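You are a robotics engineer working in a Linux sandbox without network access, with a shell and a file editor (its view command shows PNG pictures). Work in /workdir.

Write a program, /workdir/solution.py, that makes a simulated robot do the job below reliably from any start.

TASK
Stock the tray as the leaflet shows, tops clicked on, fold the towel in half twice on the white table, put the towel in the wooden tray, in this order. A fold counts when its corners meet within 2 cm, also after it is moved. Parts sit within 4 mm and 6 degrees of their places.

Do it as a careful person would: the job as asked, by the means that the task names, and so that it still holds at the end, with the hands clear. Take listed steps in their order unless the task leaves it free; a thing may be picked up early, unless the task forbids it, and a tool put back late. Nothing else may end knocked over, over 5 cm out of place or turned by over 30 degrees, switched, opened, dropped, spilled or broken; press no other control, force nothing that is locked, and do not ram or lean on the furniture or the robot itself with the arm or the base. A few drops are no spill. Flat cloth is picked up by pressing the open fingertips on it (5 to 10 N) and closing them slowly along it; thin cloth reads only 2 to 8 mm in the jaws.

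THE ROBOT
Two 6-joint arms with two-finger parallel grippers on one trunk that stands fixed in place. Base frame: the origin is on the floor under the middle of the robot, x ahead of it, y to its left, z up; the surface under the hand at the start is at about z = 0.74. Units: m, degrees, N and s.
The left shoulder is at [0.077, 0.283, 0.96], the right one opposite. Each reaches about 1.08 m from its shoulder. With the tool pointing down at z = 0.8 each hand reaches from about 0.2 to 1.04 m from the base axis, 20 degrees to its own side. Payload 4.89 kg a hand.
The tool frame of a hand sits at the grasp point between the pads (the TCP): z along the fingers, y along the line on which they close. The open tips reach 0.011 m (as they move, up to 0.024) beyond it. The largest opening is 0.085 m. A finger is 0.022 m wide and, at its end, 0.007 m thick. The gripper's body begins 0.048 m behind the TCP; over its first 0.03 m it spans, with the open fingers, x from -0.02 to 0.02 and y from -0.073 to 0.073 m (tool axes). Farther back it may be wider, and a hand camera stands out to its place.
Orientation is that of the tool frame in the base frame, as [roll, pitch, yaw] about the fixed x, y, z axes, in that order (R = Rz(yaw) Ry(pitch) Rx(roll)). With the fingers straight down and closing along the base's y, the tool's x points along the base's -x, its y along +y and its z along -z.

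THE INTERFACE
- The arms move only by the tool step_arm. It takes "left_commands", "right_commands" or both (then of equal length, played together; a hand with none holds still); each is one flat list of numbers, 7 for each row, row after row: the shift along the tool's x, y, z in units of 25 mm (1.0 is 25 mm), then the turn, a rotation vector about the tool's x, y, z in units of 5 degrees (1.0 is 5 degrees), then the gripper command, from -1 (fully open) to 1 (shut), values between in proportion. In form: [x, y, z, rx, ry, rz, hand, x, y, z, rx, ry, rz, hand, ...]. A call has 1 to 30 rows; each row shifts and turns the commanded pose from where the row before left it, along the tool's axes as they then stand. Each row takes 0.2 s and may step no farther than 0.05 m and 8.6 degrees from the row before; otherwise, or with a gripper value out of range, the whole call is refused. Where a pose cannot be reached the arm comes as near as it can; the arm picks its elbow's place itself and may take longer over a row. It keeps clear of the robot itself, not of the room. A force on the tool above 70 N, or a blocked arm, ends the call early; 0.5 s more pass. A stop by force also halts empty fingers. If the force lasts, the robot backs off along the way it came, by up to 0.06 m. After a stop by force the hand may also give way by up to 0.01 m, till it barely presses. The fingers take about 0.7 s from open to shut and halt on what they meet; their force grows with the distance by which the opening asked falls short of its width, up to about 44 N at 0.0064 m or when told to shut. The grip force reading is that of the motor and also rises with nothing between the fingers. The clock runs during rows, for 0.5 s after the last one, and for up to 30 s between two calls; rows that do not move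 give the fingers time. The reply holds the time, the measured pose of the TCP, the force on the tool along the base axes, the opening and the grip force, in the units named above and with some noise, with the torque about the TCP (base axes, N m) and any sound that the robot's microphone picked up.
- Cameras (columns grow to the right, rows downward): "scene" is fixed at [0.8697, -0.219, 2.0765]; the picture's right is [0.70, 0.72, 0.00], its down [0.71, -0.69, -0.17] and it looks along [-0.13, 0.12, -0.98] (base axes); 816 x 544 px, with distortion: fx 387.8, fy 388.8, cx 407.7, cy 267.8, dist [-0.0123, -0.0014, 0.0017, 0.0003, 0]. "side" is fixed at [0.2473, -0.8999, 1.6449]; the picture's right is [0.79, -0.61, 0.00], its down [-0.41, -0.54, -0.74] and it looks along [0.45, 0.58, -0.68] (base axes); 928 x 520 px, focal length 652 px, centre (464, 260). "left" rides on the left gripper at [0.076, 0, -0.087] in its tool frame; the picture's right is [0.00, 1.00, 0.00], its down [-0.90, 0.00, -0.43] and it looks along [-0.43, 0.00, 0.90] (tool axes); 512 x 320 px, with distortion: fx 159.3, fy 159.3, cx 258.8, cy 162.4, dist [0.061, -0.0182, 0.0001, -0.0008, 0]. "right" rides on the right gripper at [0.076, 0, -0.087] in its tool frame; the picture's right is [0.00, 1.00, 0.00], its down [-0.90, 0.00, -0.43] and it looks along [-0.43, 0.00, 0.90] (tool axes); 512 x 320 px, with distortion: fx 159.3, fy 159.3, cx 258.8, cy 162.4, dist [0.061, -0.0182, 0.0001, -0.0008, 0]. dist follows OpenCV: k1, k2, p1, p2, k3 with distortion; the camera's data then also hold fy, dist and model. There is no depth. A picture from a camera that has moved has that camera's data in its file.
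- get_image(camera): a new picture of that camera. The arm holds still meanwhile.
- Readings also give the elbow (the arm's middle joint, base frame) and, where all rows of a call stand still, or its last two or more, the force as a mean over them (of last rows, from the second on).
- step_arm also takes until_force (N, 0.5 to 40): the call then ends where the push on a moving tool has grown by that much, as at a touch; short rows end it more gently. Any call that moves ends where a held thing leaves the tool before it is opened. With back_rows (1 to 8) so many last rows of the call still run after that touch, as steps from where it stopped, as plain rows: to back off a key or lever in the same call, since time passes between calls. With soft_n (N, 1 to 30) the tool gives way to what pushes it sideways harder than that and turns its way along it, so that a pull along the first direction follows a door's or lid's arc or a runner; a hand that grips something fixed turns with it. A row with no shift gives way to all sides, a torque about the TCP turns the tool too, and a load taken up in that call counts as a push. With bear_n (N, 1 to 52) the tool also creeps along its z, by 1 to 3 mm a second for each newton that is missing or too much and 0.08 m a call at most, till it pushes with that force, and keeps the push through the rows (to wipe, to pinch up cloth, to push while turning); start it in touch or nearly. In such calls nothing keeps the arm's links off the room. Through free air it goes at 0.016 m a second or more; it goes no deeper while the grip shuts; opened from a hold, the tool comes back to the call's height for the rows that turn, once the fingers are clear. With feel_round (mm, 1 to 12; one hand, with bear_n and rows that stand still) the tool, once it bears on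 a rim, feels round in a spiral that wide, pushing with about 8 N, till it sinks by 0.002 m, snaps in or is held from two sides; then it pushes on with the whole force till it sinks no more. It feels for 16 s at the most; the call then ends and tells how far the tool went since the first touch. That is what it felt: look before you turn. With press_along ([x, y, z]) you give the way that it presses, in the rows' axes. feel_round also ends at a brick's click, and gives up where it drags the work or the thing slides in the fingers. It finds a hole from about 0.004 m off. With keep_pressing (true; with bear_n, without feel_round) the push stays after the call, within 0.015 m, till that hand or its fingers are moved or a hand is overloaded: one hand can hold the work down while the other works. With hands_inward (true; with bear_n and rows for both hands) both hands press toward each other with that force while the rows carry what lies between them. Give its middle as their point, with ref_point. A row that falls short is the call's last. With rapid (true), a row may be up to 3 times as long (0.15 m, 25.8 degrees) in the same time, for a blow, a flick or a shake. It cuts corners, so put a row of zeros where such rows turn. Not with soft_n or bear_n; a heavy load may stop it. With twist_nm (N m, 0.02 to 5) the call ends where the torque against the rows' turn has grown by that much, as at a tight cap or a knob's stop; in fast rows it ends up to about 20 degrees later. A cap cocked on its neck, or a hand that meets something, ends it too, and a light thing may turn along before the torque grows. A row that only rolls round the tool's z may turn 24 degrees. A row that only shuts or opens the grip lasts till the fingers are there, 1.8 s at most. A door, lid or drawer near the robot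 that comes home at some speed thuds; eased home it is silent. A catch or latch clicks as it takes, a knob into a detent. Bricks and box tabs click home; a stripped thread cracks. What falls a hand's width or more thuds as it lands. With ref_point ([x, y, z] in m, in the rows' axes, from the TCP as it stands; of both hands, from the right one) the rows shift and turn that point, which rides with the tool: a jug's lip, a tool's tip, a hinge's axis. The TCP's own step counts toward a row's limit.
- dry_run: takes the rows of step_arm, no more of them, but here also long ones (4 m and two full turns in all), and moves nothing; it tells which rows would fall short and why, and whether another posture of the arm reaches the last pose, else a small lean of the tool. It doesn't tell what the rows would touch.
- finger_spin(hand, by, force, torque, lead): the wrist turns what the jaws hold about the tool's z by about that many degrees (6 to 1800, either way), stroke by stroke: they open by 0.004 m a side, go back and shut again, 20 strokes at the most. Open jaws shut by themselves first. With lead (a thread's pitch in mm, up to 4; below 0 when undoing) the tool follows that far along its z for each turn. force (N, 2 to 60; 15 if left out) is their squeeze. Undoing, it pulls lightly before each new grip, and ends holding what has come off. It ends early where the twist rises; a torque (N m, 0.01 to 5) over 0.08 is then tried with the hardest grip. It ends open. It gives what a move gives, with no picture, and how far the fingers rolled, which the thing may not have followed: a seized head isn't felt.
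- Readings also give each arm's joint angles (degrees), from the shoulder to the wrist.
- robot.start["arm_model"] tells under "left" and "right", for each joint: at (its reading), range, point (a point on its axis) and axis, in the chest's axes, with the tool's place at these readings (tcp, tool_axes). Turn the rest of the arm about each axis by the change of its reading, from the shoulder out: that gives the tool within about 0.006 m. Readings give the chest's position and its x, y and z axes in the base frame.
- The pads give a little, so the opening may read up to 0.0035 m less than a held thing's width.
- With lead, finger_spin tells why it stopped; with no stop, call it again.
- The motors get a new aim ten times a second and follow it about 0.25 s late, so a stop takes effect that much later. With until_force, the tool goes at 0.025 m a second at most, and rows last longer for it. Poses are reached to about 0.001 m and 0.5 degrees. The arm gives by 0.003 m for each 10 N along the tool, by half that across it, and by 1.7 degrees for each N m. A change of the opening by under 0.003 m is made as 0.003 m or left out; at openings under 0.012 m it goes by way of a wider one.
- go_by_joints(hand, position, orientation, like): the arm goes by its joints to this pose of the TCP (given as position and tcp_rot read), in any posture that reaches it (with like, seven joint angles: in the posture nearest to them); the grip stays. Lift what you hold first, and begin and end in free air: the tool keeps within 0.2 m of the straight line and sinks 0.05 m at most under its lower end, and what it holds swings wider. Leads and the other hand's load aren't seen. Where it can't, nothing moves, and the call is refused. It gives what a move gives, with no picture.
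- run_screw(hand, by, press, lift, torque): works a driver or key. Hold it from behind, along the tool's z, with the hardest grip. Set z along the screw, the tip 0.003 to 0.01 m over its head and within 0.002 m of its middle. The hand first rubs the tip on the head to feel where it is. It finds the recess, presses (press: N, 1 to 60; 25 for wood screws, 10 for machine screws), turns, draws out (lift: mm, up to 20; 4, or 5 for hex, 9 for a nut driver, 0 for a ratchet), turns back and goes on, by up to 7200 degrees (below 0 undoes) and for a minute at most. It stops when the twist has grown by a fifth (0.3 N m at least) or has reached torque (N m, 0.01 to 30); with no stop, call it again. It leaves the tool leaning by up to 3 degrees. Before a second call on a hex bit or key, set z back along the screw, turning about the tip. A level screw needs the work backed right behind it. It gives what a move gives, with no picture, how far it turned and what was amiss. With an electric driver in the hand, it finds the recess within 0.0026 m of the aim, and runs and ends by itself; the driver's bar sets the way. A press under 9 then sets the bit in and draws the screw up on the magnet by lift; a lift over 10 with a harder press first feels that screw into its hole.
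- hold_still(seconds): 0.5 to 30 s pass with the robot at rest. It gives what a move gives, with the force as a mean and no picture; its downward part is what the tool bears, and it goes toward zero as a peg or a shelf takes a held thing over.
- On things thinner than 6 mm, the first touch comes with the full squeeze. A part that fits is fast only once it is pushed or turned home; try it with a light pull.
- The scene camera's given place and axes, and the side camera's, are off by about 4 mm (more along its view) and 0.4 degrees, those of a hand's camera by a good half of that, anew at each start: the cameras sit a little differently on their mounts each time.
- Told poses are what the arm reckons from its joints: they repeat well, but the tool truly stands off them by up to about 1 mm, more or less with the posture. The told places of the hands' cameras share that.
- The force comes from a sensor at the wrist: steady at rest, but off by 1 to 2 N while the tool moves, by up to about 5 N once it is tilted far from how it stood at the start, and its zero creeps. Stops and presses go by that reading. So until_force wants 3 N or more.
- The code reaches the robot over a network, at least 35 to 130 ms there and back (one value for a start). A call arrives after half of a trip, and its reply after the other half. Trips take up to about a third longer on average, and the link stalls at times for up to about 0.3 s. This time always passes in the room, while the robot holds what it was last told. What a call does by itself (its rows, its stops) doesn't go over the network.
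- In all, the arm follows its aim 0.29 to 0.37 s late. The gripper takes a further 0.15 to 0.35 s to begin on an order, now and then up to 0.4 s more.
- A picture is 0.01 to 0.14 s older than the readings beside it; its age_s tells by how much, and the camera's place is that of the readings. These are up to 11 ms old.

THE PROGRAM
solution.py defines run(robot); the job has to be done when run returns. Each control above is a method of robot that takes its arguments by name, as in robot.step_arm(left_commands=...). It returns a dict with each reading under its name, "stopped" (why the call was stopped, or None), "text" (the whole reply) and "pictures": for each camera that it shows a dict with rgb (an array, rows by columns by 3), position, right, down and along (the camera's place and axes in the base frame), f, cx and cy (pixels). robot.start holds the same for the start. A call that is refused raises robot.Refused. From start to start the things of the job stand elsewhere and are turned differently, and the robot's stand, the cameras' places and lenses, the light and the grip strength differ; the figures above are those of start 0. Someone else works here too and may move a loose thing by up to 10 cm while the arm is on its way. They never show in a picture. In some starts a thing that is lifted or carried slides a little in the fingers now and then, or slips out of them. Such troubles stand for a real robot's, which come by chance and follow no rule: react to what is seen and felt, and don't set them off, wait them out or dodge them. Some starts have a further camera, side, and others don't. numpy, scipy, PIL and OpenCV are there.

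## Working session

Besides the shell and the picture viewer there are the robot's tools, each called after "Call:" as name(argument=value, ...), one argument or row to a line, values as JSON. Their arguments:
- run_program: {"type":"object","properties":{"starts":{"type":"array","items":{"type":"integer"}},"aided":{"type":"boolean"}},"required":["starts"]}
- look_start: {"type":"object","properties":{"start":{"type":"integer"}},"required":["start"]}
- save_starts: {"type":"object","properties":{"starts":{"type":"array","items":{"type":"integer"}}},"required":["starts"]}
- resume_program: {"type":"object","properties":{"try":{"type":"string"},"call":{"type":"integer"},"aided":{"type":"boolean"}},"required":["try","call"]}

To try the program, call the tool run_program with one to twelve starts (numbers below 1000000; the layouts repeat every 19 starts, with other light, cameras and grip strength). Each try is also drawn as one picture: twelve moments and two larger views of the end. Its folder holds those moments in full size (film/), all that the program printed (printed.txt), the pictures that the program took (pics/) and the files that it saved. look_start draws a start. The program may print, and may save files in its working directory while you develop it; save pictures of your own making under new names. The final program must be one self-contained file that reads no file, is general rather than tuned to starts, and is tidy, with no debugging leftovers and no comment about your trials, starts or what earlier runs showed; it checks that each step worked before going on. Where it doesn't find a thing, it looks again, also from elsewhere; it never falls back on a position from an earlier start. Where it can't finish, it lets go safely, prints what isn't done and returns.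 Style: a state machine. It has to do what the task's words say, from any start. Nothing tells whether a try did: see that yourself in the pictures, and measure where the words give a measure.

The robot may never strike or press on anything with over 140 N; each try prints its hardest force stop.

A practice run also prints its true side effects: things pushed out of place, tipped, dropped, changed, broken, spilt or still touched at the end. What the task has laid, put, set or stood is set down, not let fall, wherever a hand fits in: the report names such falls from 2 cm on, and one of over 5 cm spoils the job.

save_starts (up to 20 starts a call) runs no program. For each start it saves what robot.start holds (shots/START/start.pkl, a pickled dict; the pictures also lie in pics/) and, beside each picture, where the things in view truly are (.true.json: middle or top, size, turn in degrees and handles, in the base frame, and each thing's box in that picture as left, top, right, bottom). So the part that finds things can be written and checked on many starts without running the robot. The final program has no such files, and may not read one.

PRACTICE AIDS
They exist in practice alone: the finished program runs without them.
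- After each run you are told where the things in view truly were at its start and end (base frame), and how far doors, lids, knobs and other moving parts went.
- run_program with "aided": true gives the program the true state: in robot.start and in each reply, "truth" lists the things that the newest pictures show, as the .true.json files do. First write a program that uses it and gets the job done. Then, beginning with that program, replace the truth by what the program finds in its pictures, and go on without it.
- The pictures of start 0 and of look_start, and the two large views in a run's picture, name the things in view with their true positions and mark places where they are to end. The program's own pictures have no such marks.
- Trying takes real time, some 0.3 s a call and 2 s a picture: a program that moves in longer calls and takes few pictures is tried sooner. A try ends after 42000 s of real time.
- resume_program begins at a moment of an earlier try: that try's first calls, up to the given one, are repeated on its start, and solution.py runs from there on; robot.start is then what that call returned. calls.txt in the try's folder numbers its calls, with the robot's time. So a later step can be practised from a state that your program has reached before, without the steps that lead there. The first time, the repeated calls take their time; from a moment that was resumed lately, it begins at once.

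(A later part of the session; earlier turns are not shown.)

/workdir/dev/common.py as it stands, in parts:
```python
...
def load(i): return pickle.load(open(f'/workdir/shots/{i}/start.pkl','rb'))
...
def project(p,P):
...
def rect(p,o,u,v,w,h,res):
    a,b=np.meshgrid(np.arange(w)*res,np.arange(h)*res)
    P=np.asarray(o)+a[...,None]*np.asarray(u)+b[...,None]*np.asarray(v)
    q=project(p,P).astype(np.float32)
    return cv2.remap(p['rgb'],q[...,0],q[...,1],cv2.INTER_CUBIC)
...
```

```bash
cd /workdir; ls; ls dev runs; wc -l dev/*.py solution.py; nproc; free -g
```

```text
dev
pics
runs
shots
solution.py
start0
view
dev:
__pycache__
common.py
exp.py
lib.py
mont.py
world.py

runs:
002_start0
003_start13
003_start3
003_start5
004_start0
004_start10
004_start13
004_start3
004_start5
004_start6
005_start1
005_start11
005_start12
005_start15
005_start18
005_start2
005_start3
005_start4
005_start7
005_start9
   29 dev/common.py
   61 dev/exp.py
  155 dev/lib.py
   15 dev/mont.py
   46 dev/world.py
   34 solution.py
  340 total
2
               total        used        free      shared  buff/cache   available
Mem:               3           0           3           0           0           3
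Swap:              0           0           0
```

```bash
cd /workdir; cat dev/lib.py dev/world.py dev/common.py dev/exp.py
```

```text
import numpy as np
from scipy.spatial.transform import Rotation, Slerp

TABLE_Z = 0.74
HANDS = ("left", "right")
SIDE = {"left": 1.0, "right": -1.0}
OTHER = {"left": "right", "right": "left"}
UP = np.array([0.0, 0.0, 1.0])
OPEN = 0.085


def unit(v):
    v = np.asarray(v, float)
    return v / np.linalg.norm(v)


def heading(deg):
    return np.array([np.cos(np.radians(deg)), np.sin(np.radians(deg)), 0.0])


def turn(axis, deg):
    return Rotation.from_rotvec(unit(axis) * np.radians(deg)).as_matrix()


def tool(yaw=0.0, pitch=0.0, roll=0.0):
    """Fingers down, closing along y; pitch swings the fingers forward, roll to the left."""
    return turn(UP, yaw) @ turn([0, 1, 0], -pitch) @ turn([1, 0, 0], roll) @ np.diag([-1.0, 1.0, -1.0])


def at(xy, z):
    return np.array([xy[0], xy[1], z], float)


def angle_between(a, b):
    return np.degrees(Rotation.from_matrix(a.T @ b).magnitude())


def arm_posture(hand, p, R):
    """Joint angles (degrees) and the points shoulder, elbow, wrist 1, 2, 3; None if out of reach."""
    s = SIDE[hand]
    base = np.array([0.06, 0.42 * s, 0.96])
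    w3 = p - 0.242 * R[:, 2]
    d = w3 - base
    r = np.hypot(d[0], d[1])
    if r < 0.2:
        return None
    azimuth = np.arctan2(d[1], d[0]) + s * np.arcsin(0.134 / r)
    u = np.array([np.cos(azimuth), np.sin(azimuth), 0.0])
    n = np.array([-u[1], u[0], 0.0])
    a5 = np.cross(R[:, 2], n)
    if np.linalg.norm(a5) < 1e-3:
        return None
    a5 = unit(a5)
    w2 = w3 - 0.1 * a5
    x, z = (w2 - base) @ u, w2[2] - base[2]
    c = (x * x + z * z - 0.425 ** 2 - 0.392 ** 2) / (2 * 0.425 * 0.392)
    if abs(c) > 1:
        return None
    q3 = np.arccos(c)
    q2 = np.arctan2(x, z) - np.arctan2(0.392 * np.sin(q3), 0.425 + 0.392 * c)
    q4 = q2 + q3 + np.arctan2(a5[2], a5 @ u)
    q5 = np.arccos(np.clip(-s * R[:, 2] @ n, -1, 1))
    q6 = -s * np.arctan2(R[:, 1] @ a5, -R[:, 0] @ a5)
    q = np.degrees([-s * azimuth, q2, q3, q4, q5, q6])
    elbow = base + 0.425 * (np.sin(q2) * u + np.cos(q2) * UP)
    return q, np.array([base - 0.138 * s * n, elbow, w2 + 0.127 * s * n, w2, w3])


def sweep(start, waypoints, count):
    """count poses, evenly spaced in effort, from start through the waypoints."""
    poses = [start] + list(waypoints)
    marks = np.cumsum([0.0] + [effort(a, b) + 1e-9 for a, b in zip(poses, poses[1:])])
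    ts = np.minimum(np.linspace(0, marks[-1], count + 1)[1:], marks[-1])
    ps = np.array([p for p, _ in poses])
    turns = Slerp(marks, Rotation.from_matrix([R for _, R in poses]))(ts).as_matrix()
    return [(np.array([np.interp(t, marks, ps[:, k]) for k in range(3)]), R) for t, R in zip(ts, turns)]


def effort(a, b):
    """The number of full-speed rows between two poses."""
    return max(np.linalg.norm(b[0] - a[0]) / 0.048, angle_between(a[1], b[1]) / 8.3)


class Rig:
    def __init__(self, robot):
        self.robot = robot
        self.reply = robot.start
        self.aim = {h: self.pose(h) for h in HANDS}
        self.opening = {h: OPEN if self.width(h) > 0.08 else 0.0 for h in HANDS}
        self.truth = robot.start.get('truth')

    def pose(self, hand):
        R = Rotation.from_euler("xyz", self.reply[hand + "_tcp_rot"], degrees=True).as_matrix()
        return np.array(self.reply[hand + "_position"], float), R

    def width(self, hand):
        return self.reply[hand + "_width"]

    def force(self, hand):
        return np.array(self.reply.get(hand + "_mean force", self.reply[hand + "_contact_force"]))

    def play(self, paths, openings=None, **options):
        """Runs one pose a row for each hand in paths. Returns why it was stopped, or None."""
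        rows = {}
        for hand, path in paths.items():
            widths = np.broadcast_to((openings or {}).get(hand, self.opening[hand]), len(path))
            p0, R0 = self.aim[hand]
            rows[hand] = []
            for (p, R), w in zip(path, widths):
                shift = R0.T @ (p - p0) / 0.025
                spin = Rotation.from_matrix(R0.T @ R).as_rotvec(degrees=True) / 5
                rows[hand].append([*shift, *spin, np.clip(1 - 2 * w / OPEN, -1, 1)])
                p0, R0 = p, R
            self.aim[hand], self.opening[hand] = path[-1], float(widths[-1])
        count = len(next(iter(rows.values())))
        for k in range(0, count, 30):
            commands = {h + "_commands": np.ravel(r[k:k + 30]).tolist() for h, r in rows.items()}
            self.reply = self.robot.step_arm(**commands, **options)
            if self.reply["stopped"]:
                break
        for hand in paths:
            off = np.linalg.norm(self.pose(hand)[0] - self.aim[hand][0])
            if self.reply["stopped"] or "bear_n" in options or off > 0.01:
                self.aim[hand] = self.pose(hand)
        return self.reply["stopped"]

    def move(self, goals, pace=1.0, openings=None, rest=0, **options):
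        """goals: for each hand a list of poses to pass through. pace: share of the top speed."""
        need = max(sum(effort(a, b) for a, b in zip([self.aim[h]] + g, g)) for h, g in goals.items())
        count = max(1, int(np.ceil(need / pace)))
        paths = {h: sweep(self.aim[h], g, count) + [g[-1]] * rest for h, g in goals.items()}
        return self.play(paths, openings, **options)

    def go(self, hand, *poses, opening=None, **options):
        openings = None if opening is None else {hand: opening}
        return self.move({hand: list(poses)}, openings=openings, **options)

    def grip(self, hand, opening, rows=1, **options):
        widths = np.linspace(min(self.width(hand), OPEN), opening, rows + 1)[1:]
        return self.play({hand: [self.aim[hand]] * rows}, {hand: widths}, **options)

    def wait(self, seconds=0.5):
        self.reply = self.robot.hold_still(seconds=seconds)

    def look(self, camera):
        r = self.robot.get_image(camera=camera)
        self.truth = r.get('truth')
        return r["pictures"][camera]

    def say(self, label, *hands):
        r = self.reply
        for h in hands:
            print(f"{r['time']:.1f} {label} {h} p {r[h+'_position']} aim {np.round(self.aim[h][0],4)} rot {r[h+'_tcp_rot']} F {r[h+'_contact_force']} w {r[h+'_width']} g {r[h+'_grasp_force']} q {r[h+'_joint angles']} {r['stopped']}", flush=True)
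        extra = [l for l in r['text'].split('\n') if not l.startswith(('left_', 'right_', 'chest', 'time')) and 'joints allow' not in l]
        if extra: print('    ', extra)
from lib import *

def tip_reach(opening):
    """How far the fingertips stand beyond the TCP."""
    return 0.025 - 0.014 * (opening / OPEN) ** 2.4

def hand_spheres(opening):
    """The gripper, its camera and the wrist as rows of x, y, z, radius in the tool frame."""
    tip, half = tip_reach(opening), opening / 2
    finger = [(x, half + 0.004, tip - d, 0.0045) for x in (-0.0075, 0, 0.0075) for d in (0.004, 0.012)]
    finger += [(x, half + 0.006, tip - d, 0.007) for x in (-0.005, 0.005) for d in (0.022, 0.033)]
    finger += [(0, half + 0.012, tip - 0.047, 0.014), (0, 0.032 + 0.5 * half, -0.052, 0.02), (0, 0.045, -0.075, 0.022)]
    body = [(0, 0, -0.068, 0.021), (0, 0, -0.105, 0.042), (0, 0, -0.15, 0.045), (0, 0, -0.2, 0.05), (0, 0, -0.26, 0.062),
            (0.082, 0, -0.098, 0.028), (0.05, 0, -0.12, 0.015), (-0.048, 0, -0.13, 0.022)]
    return np.array(finger + [(x, -y, z, r) for x, y, z, r in finger] + body)

def box_gap(points, centre, yaw, size):
    d = np.abs((points - centre) @ turn(UP, yaw)) - np.array(size) / 2
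    return np.linalg.norm(np.maximum(d, 0), axis=-1) + np.minimum(d.max(axis=-1), 0)

def post_gap(points, posts):
    """Distance of each point to the nearest upright cylinder (rows of x, y, radius, top)."""
    posts = np.asarray(posts, float).reshape(-1, 4)
    side = np.linalg.norm(points[:, None, :2] - posts[:, :2], axis=-1) - posts[:, 2]
    over = points[:, None, 2] - posts[:, 3]
    gap = np.hypot(np.maximum(side, 0), np.maximum(over, 0)) + np.minimum(np.maximum(side, over), 0)
    return gap.min(axis=1, initial=1.0)

def reaches(hand, p, R, bend=18):
    s = arm_posture(hand, p, R)
    if s is None: return False
    q = s[0]
    return bend < q[2] < 148 and q[1] > -35 and -50 < q[3] < 255 and 18 < q[4] < 162 and abs(q[5]) < 163

def azimuth(hand, p):
    d = np.array(p[:2]) - [0.06, 0.42 * SIDE[hand]]
    return np.degrees(np.arctan2(d[1], d[0]) + SIDE[hand] * np.arcsin(0.134 / np.linalg.norm(d)))

def leaning(hand, p, yaw=None, least=0):
    """The pose at p with the given yaw, leaning outward just enough to be reached."""
    p = np.array(p, float)
    out = azimuth(hand, p)
    for lean in range(least, 91, 3):
        R = turn(heading(out - 90), lean) @ tool(out if yaw is None else yaw)
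        if reaches(hand, p, R, 24): break
    return p, R
import pickle, json, glob, numpy as np, cv2
def load(i): return pickle.load(open(f'/workdir/shots/{i}/start.pkl','rb'))
def truth(i):
    seen={}
    for f in sorted(glob.glob(f'/workdir/shots/{i}/pics/*.true.json')):
        for t in json.load(open(f))['things']:
            seen[(t['name'],str(t.get('centre',t.get('top'))))]=t
    return list(seen.values())
def project(p,P):
    P=np.asarray(P,float); d=P-np.asarray(p['position'])
    x=d@np.asarray(p['right']); y=d@np.asarray(p['down']); z=d@np.asarray(p['along'])
    x=x/z;y=y/z
    k=p.get('dist')
    if k is not None:
        r2=x*x+y*y; rad=1+k[0]*r2+k[1]*r2*r2+k[4]*r2**3
        x,y=x*rad+2*k[2]*x*y+k[3]*(r2+2*x*x), y*rad+k[2]*(r2+2*y*y)+2*k[3]*x*y
    return np.stack([p['f']*x+p['cx'],p.get('fy',p['f'])*y+p['cy']],-1)
def loadpic(png):
    p=json.load(open(png[:-4]+'.json'))
    for k in ('position','right','down','along','dist'):
        if k in p: p[k]=np.array(p[k],float)
    p['rgb']=cv2.imread(png)[:,:,::-1].copy()
    return p
def rect(p,o,u,v,w,h,res):
    a,b=np.meshgrid(np.arange(w)*res,np.arange(h)*res)
    P=np.asarray(o)+a[...,None]*np.asarray(u)+b[...,None]*np.asarray(v)
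    q=project(p,P).astype(np.float32)
    return cv2.remap(p['rgb'],q[...,0],q[...,1],cv2.INTER_CUBIC)
def save(name,rgb): cv2.imwrite(f'/workdir/view/{name}.png',np.ascontiguousarray(rgb[:,:,::-1]))
from lib import *
import time, os, builtins
LOG=open('log.txt','w')
T0=time.time()
def log(*a):
    print(f'[{time.time()-T0:.0f}]',*a,file=LOG,flush=True)
START=int(os.getcwd().split('start')[-1].split('_')[0]) if 'start' in os.getcwd() else 0
def say(rig,label,*hands):
    r=rig.reply
    for h in hands:
        log(f"{r['time']:.1f} {label} {h[0]} p {r[h+'_position']} F {r[h+'_contact_force']} w {r[h+'_width']} g {r[h+'_grasp_force']}")
    extra=[l[:150] for l in r['text'].split('\n') if not l.startswith(('left_','right_','chest','time')) and 'joints allow' not in l and 'as was asked' not in l]
    if extra: log('    ',extra)
def things(rig,name): return [t for t in rig.truth if t['name']==name]
def corners(rig,cam='scene'):
    rig.look(cam)
    t=things(rig,'towel')
    if not t:
        for c in ('side','left','right','scene'):
            rig.look(c); t=things(rig,'towel')
            if t: break
    t=t[0]
    log('   corners',t['own_corners'],'open',t['lies_open'],'top',t['top_z'])
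    return np.array(t['own_corners']),np.array(t['centre'])
def azim(hand,p):
    d=np.array(p[:2])-[0.06,0.42*SIDE[hand]]
    return np.degrees(np.arctan2(d[1],d[0])+SIDE[hand]*np.arcsin(0.134/np.linalg.norm(d)))
def ok(hand,p,R,m=12):
    s=arm_posture(hand,np.array(p),R)
    return s is not None and m<s[0][2]<150 and abs(s[0][5])<165 and 15<s[0][4]<165
def down(hand,p,yaw,least=0,margin=20):
    """tool at yaw, leaned outward just enough to reach p"""
    a=azim(hand,p)
    for lean in range(least,90,3):
        R=turn(heading(a-90),lean)@tool(yaw)
        if ok(hand,p,R,margin): return R
    log('unreachable',hand,p,yaw)
    return R
def high(hand,p,least=0):
    return np.array(p,float),down(hand,p,azim(hand,p),least)
def near_yaw(hand,p,yaw):
    a=azim(hand,p)
    return a+(yaw-a+90)%180-90
def yaw_of(v): return np.degrees(np.arctan2(v[1],v[0]))
PARK={'left':(np.array([0.5,0.42,1.12]),tool(0,10)),'right':(np.array([0.5,-0.42,1.12]),tool(0,10))}
def clear(rig,x0,y0):
    todo=[t for t in rig.truth if 'centre' in t and t['name'] not in('towel','wooden tray','leaflet','pourer holder') and t['centre'][0]<x0+0.04 and t['centre'][1]<y0+0.5]
    todo.sort(key=lambda t:-t['centre'][2])
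    for t in todo:
        c=np.array(t['centre']); z=max(t['foot_top_z'][1]-0.012,0.767) if 'pourer'!=t['name'] else 0.767
        p=at(c,z); R=down('left',p,0)
        rig.go('left',(p+[0,0,0.12],R),(p,R),opening=0.07)
        rig.grip('left',0)
        rig.go('left',(at(p,0.93),R),(np.array([x0-0.42,0.45,0.93]),tool(0,0)))
        rig.grip('left',0.07)
def pinch(rig,hand,p,yaw,opening=0.03,z0=0.778,R=None):
    R=down(hand,at(p,0.765),yaw) if R is None else R
    p=at(p,0.742); z=R[:,2]
    rig.go(hand,(p-z*0.024+[0,0,0.06],R),(p-z*0.024+[0,0,z0-0.766],R),opening=opening)
    rig.go(hand,(p-z*0.024-[0,0,0.01],R),pace=0.1,until_force=4); say(rig,'touch',hand)
    rig.grip(hand,0.0,rows=6,bear_n=7); say(rig,'pinch',hand)
```

```bash
cd /workdir; cat solution.py; cat dev/mont.py; ls runs/005_start1; cat runs/005_start1/log.txt | head -50
```

```text
import sys; sys.path.insert(0,'/workdir/dev')
from exp import *
from world import *
import json
N=[0]
def snap(rig,cam,name):
    import pickle
    p=rig.look(cam)
    d=dict(p); d['tcp']=rig.pose(cam) if cam in HANDS else None; d['truth']=rig.truth
    pickle.dump(d,open(f'v_{name}.pkl','wb'))
def run(robot):
    rig=Rig(robot)
    x0,y0,_=things(rig,'white table')[0]['top']
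    parts=[t for t in rig.truth if 'centre' in t and t['name'] not in('towel','wooden tray','leaflet','pourer holder')]
    w=np.array([x0-0.0625,y0-0.295,0])
    rig.move({'left':[(np.array([0.33,0.45,1.15]),tool(10,0))],'right':[(np.array([0.33,-0.5,1.15]),tool(-20,0))]}); say(rig,'park',*HANDS)
    snap(rig,'scene','scene')
    L=[(-0.22,0.44),(-0.02,0.44),(-0.02,0.22),(-0.22,0.20)]
    Rr=[(w+[-0.02,0,0.89],tool(0,0)),(w+[-0.04,-0.02,0.90],tool(80,0)),(w+[-0.04,0.02,0.90],tool(-80,0)),(w+[-0.05,0,0.88],tool(0,35))]
    for i in range(4):
        rig.move({'left':[leaning('left',[x0+L[i][0],y0+L[i][1],0.96],0)],'right':[Rr[i]]},rest=1); say(rig,'view',*HANDS)
        snap(rig,'left',f'survey{i}'); snap(rig,'right',f'cal{i}')
    rig.move({'left':[leaning('left',[x0-0.17,y0-0.12,0.93],-45,15)],'right':[(np.array([0.4,-0.55,1.1]),tool(-20,0))]},rest=1); say(rig,'view',*HANDS)
    snap(rig,'left','calleft')
    posts=[[*t['centre'][:2],0.025,t['foot_top_z'][1]] for t in parts]+[[*things(rig,'towel')[0]['centre'][:2],0.13,0.82]] if things(rig,'towel') else []
    for k,t in enumerate(parts):
        c=np.array(t['centre']); top=t['foot_top_z'][1]
        for nm,pitch,off in (('near',0,[0.02,0,0.06]),('side',50,[0.0,0,0.035])):
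            p=at(c,top)+off
            p,R=leaning('left',p,None,pitch)
            S=hand_spheres(0.085); P=S[:,:3]@R.T+p
            if (post_gap(P,posts)-S[:,3]).min()<0.008 or (P[:,2]-S[:,3]).min()<0.77 or not reaches('left',p,R) or (nm=='side' and (c[0]<0.72 or START%2==0)): continue
            rig.go('left',(at(rig.aim['left'][0],0.92),rig.aim['left'][1]),leaning('left',at(p,0.92),None,pitch),(p,R),rest=1); say(rig,nm,'left')
            snap(rig,'left',f"{nm}_{t['name'].split()[0]}_{k}")
import sys,cv2,numpy as np,os
# usage: mont.py out cols scale [crop x0,y0,x1,y1|-] files...
out,cols,sc,crop=sys.argv[1],int(sys.argv[2]),float(sys.argv[3]),sys.argv[4]
ims=[]
for f in sys.argv[5:]:
    im=cv2.imread(f)
    if crop!='-':
        a,b,c,d=map(int,crop.split(',')); im=im[b:d,a:c]
    im=cv2.resize(im,None,fx=sc,fy=sc,interpolation=cv2.INTER_CUBIC if sc>1 else cv2.INTER_AREA)
    cv2.putText(im,os.path.basename(f)[:-4],(3,12),0,0.45,(0,0,255),1)
    ims.append(im)
h=max(i.shape[0] for i in ims);w=max(i.shape[1] for i in ims)
ims=[cv2.copyMakeBorder(i,0,h-i.shape[0],0,w-i.shape[1],0) for i in ims]
while len(ims)%cols: ims.append(np.zeros_like(ims[0]))
cv2.imwrite(f'/workdir/view/{out}.png',np.vstack([np.hstack(ims[k:k+cols]) for k in range(0,len(ims),cols)]))
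calls.txt
film
film.png
log.txt
pics
printed.txt
solution.py
v_cal0.pkl
v_cal1.pkl
v_cal2.pkl
v_cal3.pkl
v_calleft.pkl
v_near_oil_0.pkl
v_near_pepper_3.pkl
v_near_pourer_5.pkl
v_near_salt_2.pkl
v_near_shaker_6.pkl
v_near_shaker_7.pkl
v_near_vinegar_1.pkl
v_scene.pkl
v_side_pepper_3.pkl
v_survey0.pkl
v_survey1.pkl
v_survey2.pkl
v_survey3.pkl
[4] 3.2 park l p [0.3303, 0.4496, 1.1495] F [0.1, -0.2, 0.1] w 0.085 g 0.3
[4] 3.2 park r p [0.3304, -0.5, 1.1491] F [-0.7, 0.3, -0.1] w 0.085 g 0.1
[9] 6.9 view l p [0.6639, 0.4697, 0.9596] F [-0.6, 0.0, 0.4] w 0.085 g 0.0
[9] 6.9 view r p [0.8018, -0.2641, 0.8891] F [-0.5, -0.7, 0.0] w 0.085 g 0.0
[16] 10.1 view l p [0.8636, 0.4699, 0.9599] F [-0.3, 0.2, 0.2] w 0.085 g 0.1
[16] 10.1 view r p [0.7819, -0.285, 0.8997] F [-0.6, 0.0, -0.5] w 0.085 g 0.2
[28] 15.3 view l p [0.8636, 0.2499, 0.9598] F [0.2, 0.2, 0.4] w 0.085 g 0.0
[28] 15.3 view r p [0.7823, -0.2444, 0.8992] F [-1.3, -0.1, 0.0] w 0.085 g 0.1
[34] 18.7 view l p [0.6639, 0.2303, 0.96] F [0.3, 0.1, 0.3] w 0.085 g 0.2
[34] 18.7 view r p [0.7716, -0.2647, 0.88] F [0.0, 0.8, 0.7] w 0.085 g 0.1
[40] 22.2 view l p [0.7136, -0.0902, 0.9301] F [0.1, 0.2, -0.3] w 0.085 g 0.0
[40] 22.2 view r p [0.4002, -0.5497, 1.0992] F [-0.1, 0.1, 0.2] w 0.085 g 0.1
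[47] 26.1 near l p [0.723, 0.537, 0.902] F [-0.1, -0.4, 0.5] w 0.085 g 0.1
[50] 28.4 near l p [0.681, 0.2911, 0.9018] F [0.2, 0.0, 0.2] w 0.085 g 0.1
[55] 30.9 near l p [0.6468, 0.5283, 0.8602] F [0.0, -0.1, 0.7] w 0.085 g 0.1
[60] 34.0 near l p [0.946, 0.5248, 0.8599] F [0.2, 0.1, 0.3] w 0.085 g 0.0
[65] 37.1 side l p [0.9257, 0.5251, 0.8348] F [0.7, -1.7, -1.9] w 0.085 g 0.0
[70] 40.6 near l p [0.5858, 0.3431, 0.8253] F [0.1, 0.3, 0.5] w 0.085 g 0.0
[76] 43.6 near l p [0.8135, 0.456, 0.8166] F [0.2, -0.4, 0.8] w 0.085 g 0.1
[82] 46.3 near l p [0.8942, 0.3493, 0.8167] F [0.1, -0.2, 0.6] w 0.085 g 0.0
```

View /workdir/start0/pics/000_scene.png

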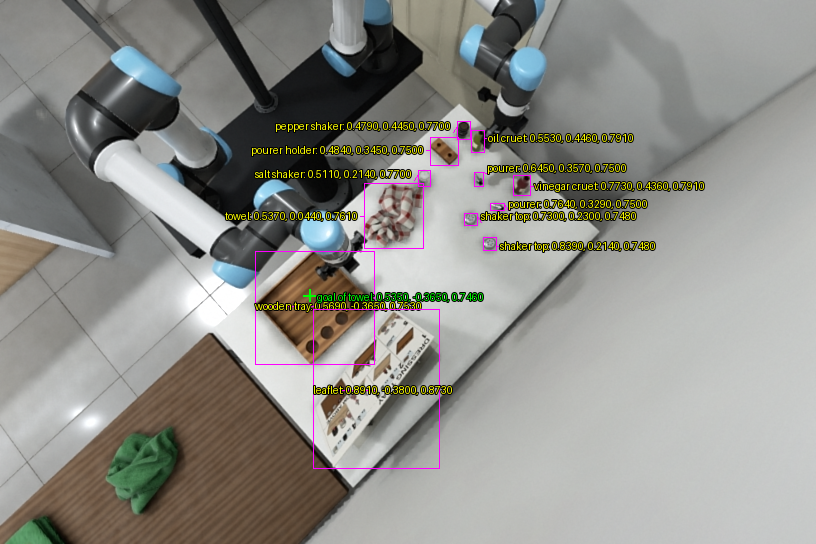

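```bash
cd /workdir; cat > dev/v.py <<'E'
import pickle,sys,cv2,numpy as np,glob,os
def V(start,name,run='005'): return pickle.load(open(f'/workdir/runs/{run}_start{start}/v_{name}.pkl','rb'))
def grid(ims,cols,out,labels=None):
    h=max(i.shape[0] for i in ims);w=max(i.shape[1] for i in ims)
    ims=[cv2.copyMakeBorder(np.ascontiguousarray(i),0,h-i.shape[0],0,w-i.shape[1],0) for i in ims]
    if labels:
        for i,l in zip(ims,labels): cv2.putText(i,str(l),(3,12),0,0.45,(255,0,0),1)
    while len(ims)%cols: ims.append(np.zeros_like(ims[0]))
    cv2.imwrite(f'/workdir/view/{out}.png',np.vstack([np.hstack(ims[k:k+cols]) for k in range(0,len(ims),cols)])[:,:,::-1])
E
cd dev; python -c "
from v import *
n=['survey0','survey1','survey2','survey3','cal0','cal1','cal2','cal3','calleft']
grid([V(2,k)['rgb'] for k in n],3,'a',n)
d=V(2,'survey0'); print({k:v for k,v in d.items() if k not in('rgb','truth')}); 
for t in d['truth']: print(t)
"; grep -il short ../runs/005*/log.txt; ls ../runs/005*/v_side*
```

```text
{'position': array([0.5387, 0.3687, 1.0463]), 'right': array([-0.0017,  1.    ,  0.0018]), 'down': array([9.020e-01, 8.000e-04, 4.319e-01]), 'along': array([ 0.4319,  0.0023, -0.902 ]), 'f': 159.3, 'cx': 258.8, 'cy': 162.4, 'fy': 159.3, 'dist': array([ 0.061 , -0.0182,  0.0001, -0.0008,  0.    ]), 'model': 'radial', 'age_s': 0.032, 'tcp': (array([0.6144, 0.3693, 0.9598]), array([[-9.99993908e-01, -3.49065142e-03,  4.27481508e-19],
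       [-3.49065142e-03,  9.99993908e-01, -1.22463934e-16],
       [ 0.00000000e+00, -1.22464680e-16, -1.00000000e+00]]))}
{'name': 'oil cruet', 'centre': [0.555, 0.452, 0.791], 'size': [0.042, 0.042, 0.102], 'yaw': -127.0, 'tilt': 0, 'foot_top_z': [0.74, 0.842]}
{'name': 'vinegar cruet', 'centre': [0.92, 0.374, 0.791], 'size': [0.042, 0.042, 0.102], 'yaw': -145.0, 'tilt': 0, 'foot_top_z': [0.74, 0.842]}
{'name': 'salt shaker', 'centre': [0.588, 0.199, 0.77], 'size': [0.042, 0.042, 0.06], 'yaw': 171.0, 'tilt': 0, 'foot_top_z': [0.74, 0.8]}
{'name': 'pepper shaker', 'centre': [0.856, 0.11, 0.77], 'size': [0.042, 0.042, 0.06], 'yaw': -84.0, 'tilt': 0, 'foot_top_z': [0.74, 0.8]}
{'name': 'pourer', 'centre': [0.682, 0.295, 0.75], 'size': [0.023, 0.023, 0.052], 'yaw': 122.0, 'tilt': 94, 'foot_top_z': [0.735, 0.765]}
{'name': 'pourer', 'centre': [0.499, 0.134, 0.75], 'size': [0.023, 0.023, 0.052], 'yaw': 146.0, 'tilt': 94, 'foot_top_z': [0.735, 0.765]}
{'name': 'shaker top', 'centre': [0.757, 0.39, 0.748], 'size': [0.042, 0.042, 0.017], 'yaw': -17.0, 'tilt': 0, 'foot_top_z': [0.74, 0.757]}
{'name': 'shaker top', 'centre': [0.907, 0.178, 0.748], 'size': [0.042, 0.042, 0.017], 'yaw': -113.0, 'tilt': 0, 'foot_top_z': [0.74, 0.757]}
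{'name': 'towel', 'centre': [0.685, 0.065, 0.76], 'corners': [[0.558, 0.149, 0.741], [0.65, -0.068, 0.741], [0.744, -0.038, 0.744], [0.766, 0.203, 0.741]], 'top_z': 0.798, 'own_corners': [[0.65, -0.068, 0.741], [0.744, -0.038, 0.744], [0.811, 0.178, 0.756], [0.558, 0.149, 0.741]], 'lies_open': 0.33}
{'name': 'white table', 'top': [0.834, -0.07, 0.74], 'size': [1.18, 0.68], 'yaw': -90.0}
{'name': 'wooden tray', 'top': [0.635, -0.365, 0.746], 'size': [0.27, 0.198], 'yaw': -90.0}
{'name': 'wooden tray', 'centre': [0.669, -0.365, 0.753], 'size': [0.284, 0.28, 0.026], 'yaw': -90.0, 'tilt': 0, 'foot_top_z': [0.74, 0.766]}
{'name': 'pourer holder', 'centre': [0.584, 0.345, 0.75], 'size': [0.044, 0.1, 0.02], 'yaw': -90.0, 'tilt': 0, 'foot_top_z': [0.74, 0.76]}
{'name': 'leaflet', 'centre': [0.996, -0.181, 0.873], 'size': [0.42, 0.193, 0.265], 'yaw': -102.0, 'tilt': 0, 'foot_top_z': [0.74, 1.005]}
../runs/005_start1/v_side_pepper_3.pkl
../runs/005_start11/v_side_pepper_3.pkl
../runs/005_start15/v_side_oil_0.pkl
../runs/005_start15/v_side_vinegar_1.pkl
../runs/005_start3/v_side_salt_2.pkl
../runs/005_start7/v_side_pepper_3.pkl
../runs/005_start9/v_side_oil_0.pkl
```

View /workdir/view/a.png

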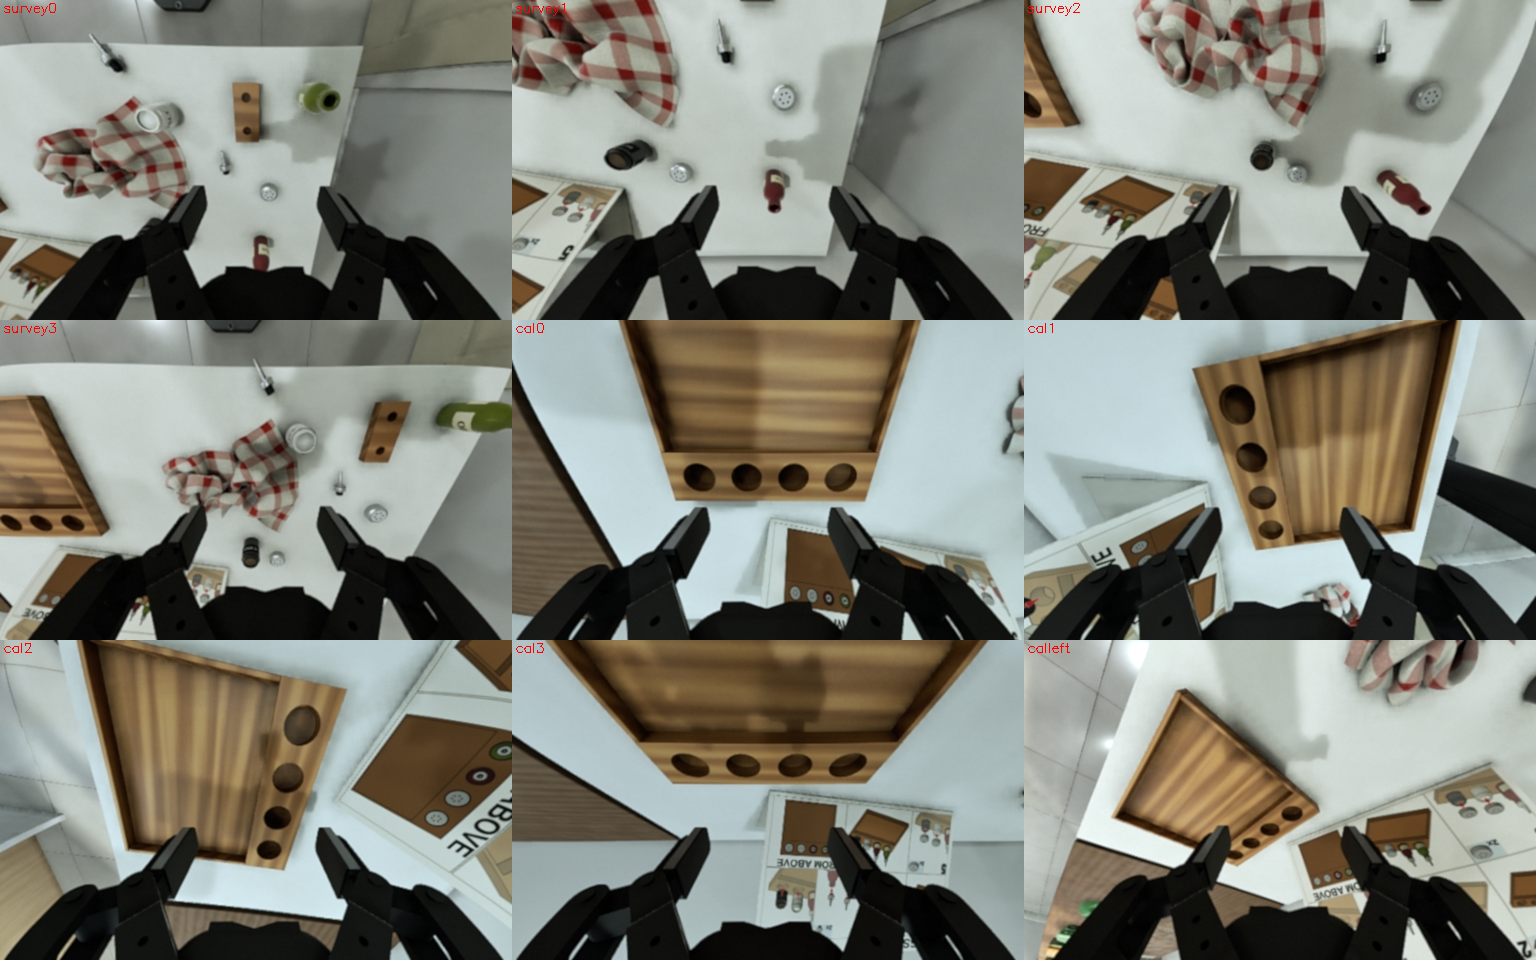

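```bash
cd /workdir/dev; python -c "
from v import *
from common import project
ims=[];lab=[]
for f in sorted(glob.glob('../runs/005*/v_side*'))+sorted(glob.glob('../runs/005*/v_near_pourer*'))[:10]+sorted(glob.glob('../runs/005*/v_near_shaker*'))[:4]+sorted(glob.glob('../runs/005*/v_near_salt*'))[:3]:
    d=pickle.load(open(f,'rb'))
    nm=f.split('_')[-2]
    T=[t for t in d['truth'] if t['name'].startswith(nm) and 'holder' not in t['name']]
    t=min(T,key=lambda t:np.linalg.norm(np.array(t['centre'][:2])-d['tcp'][0][:2]))
    u=project(d,t['centre']); 
    s=48 if 'side' in f else 32
    ims.append(cv2.resize(cv2.getRectSubPix(d['rgb'],(2*s,2*s),tuple(map(float,u))),(256,256),interpolation=cv2.INTER_CUBIC)); lab.append(f.split('start')[1][:-4])
grid(ims,6,'a',lab)
"
```

```text
(no output)
```

View /workdir/view/a.png

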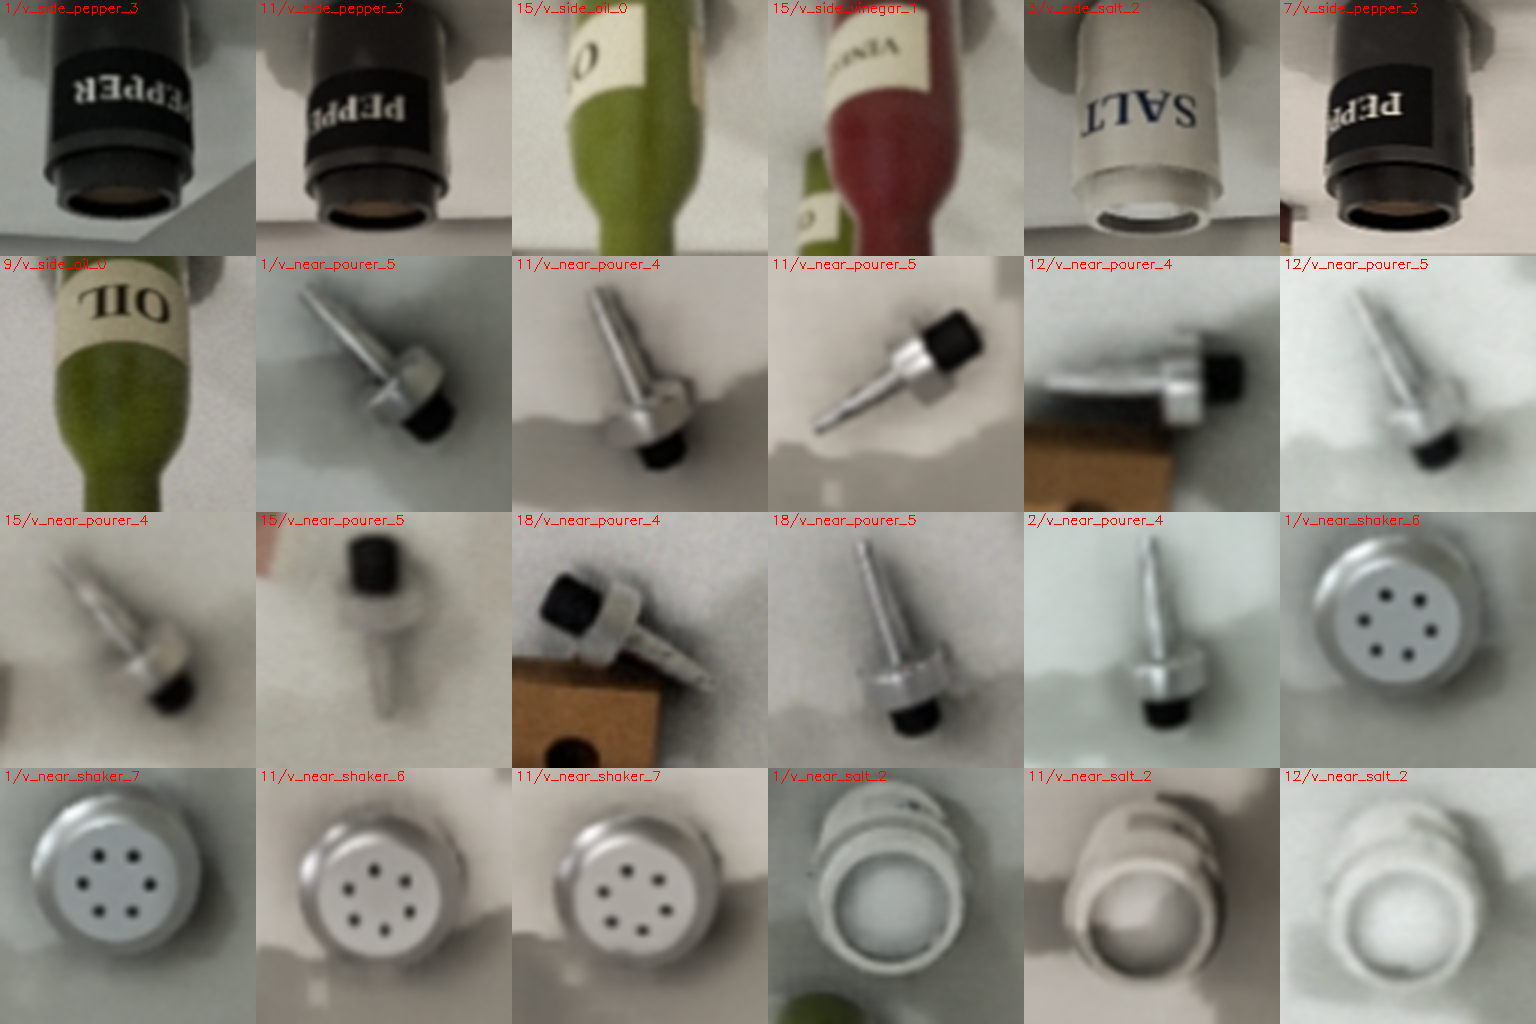

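```bash
cd /workdir/dev; python -c "
from v import *
from common import *
ims=[]
for s in (1,2,3,4):
    d=V(s,'cal0')
    t=[t for t in d['truth'] if t['name']=='wooden tray' and 'centre' in t][0]['centre']
    im=rect(d,[t[0]-0.16,t[1]-0.16,0.766],[0,1,0],[1,0,0],640,640,0.0005)
    for k in (-0.142,0.142,-0.135,0.135,-0.099,-0.033,0.033,0.099): cv2.line(im,(int((k+0.16)/0.0005),0),(int((k+0.16)/0.0005),639),(0,0,255),1) if s==1 else 0
    for k in (-0.14,0.14,0.1025,0.065,-0.133): cv2.line(im,(0,int((k+0.16)/0.0005)),(639,int((k+0.16)/0.0005)),(0,0,255),1) if s==1 else 0
    ims.append(im[200:])
grid(ims,2,'a')
"
```

```text
(no output)
```

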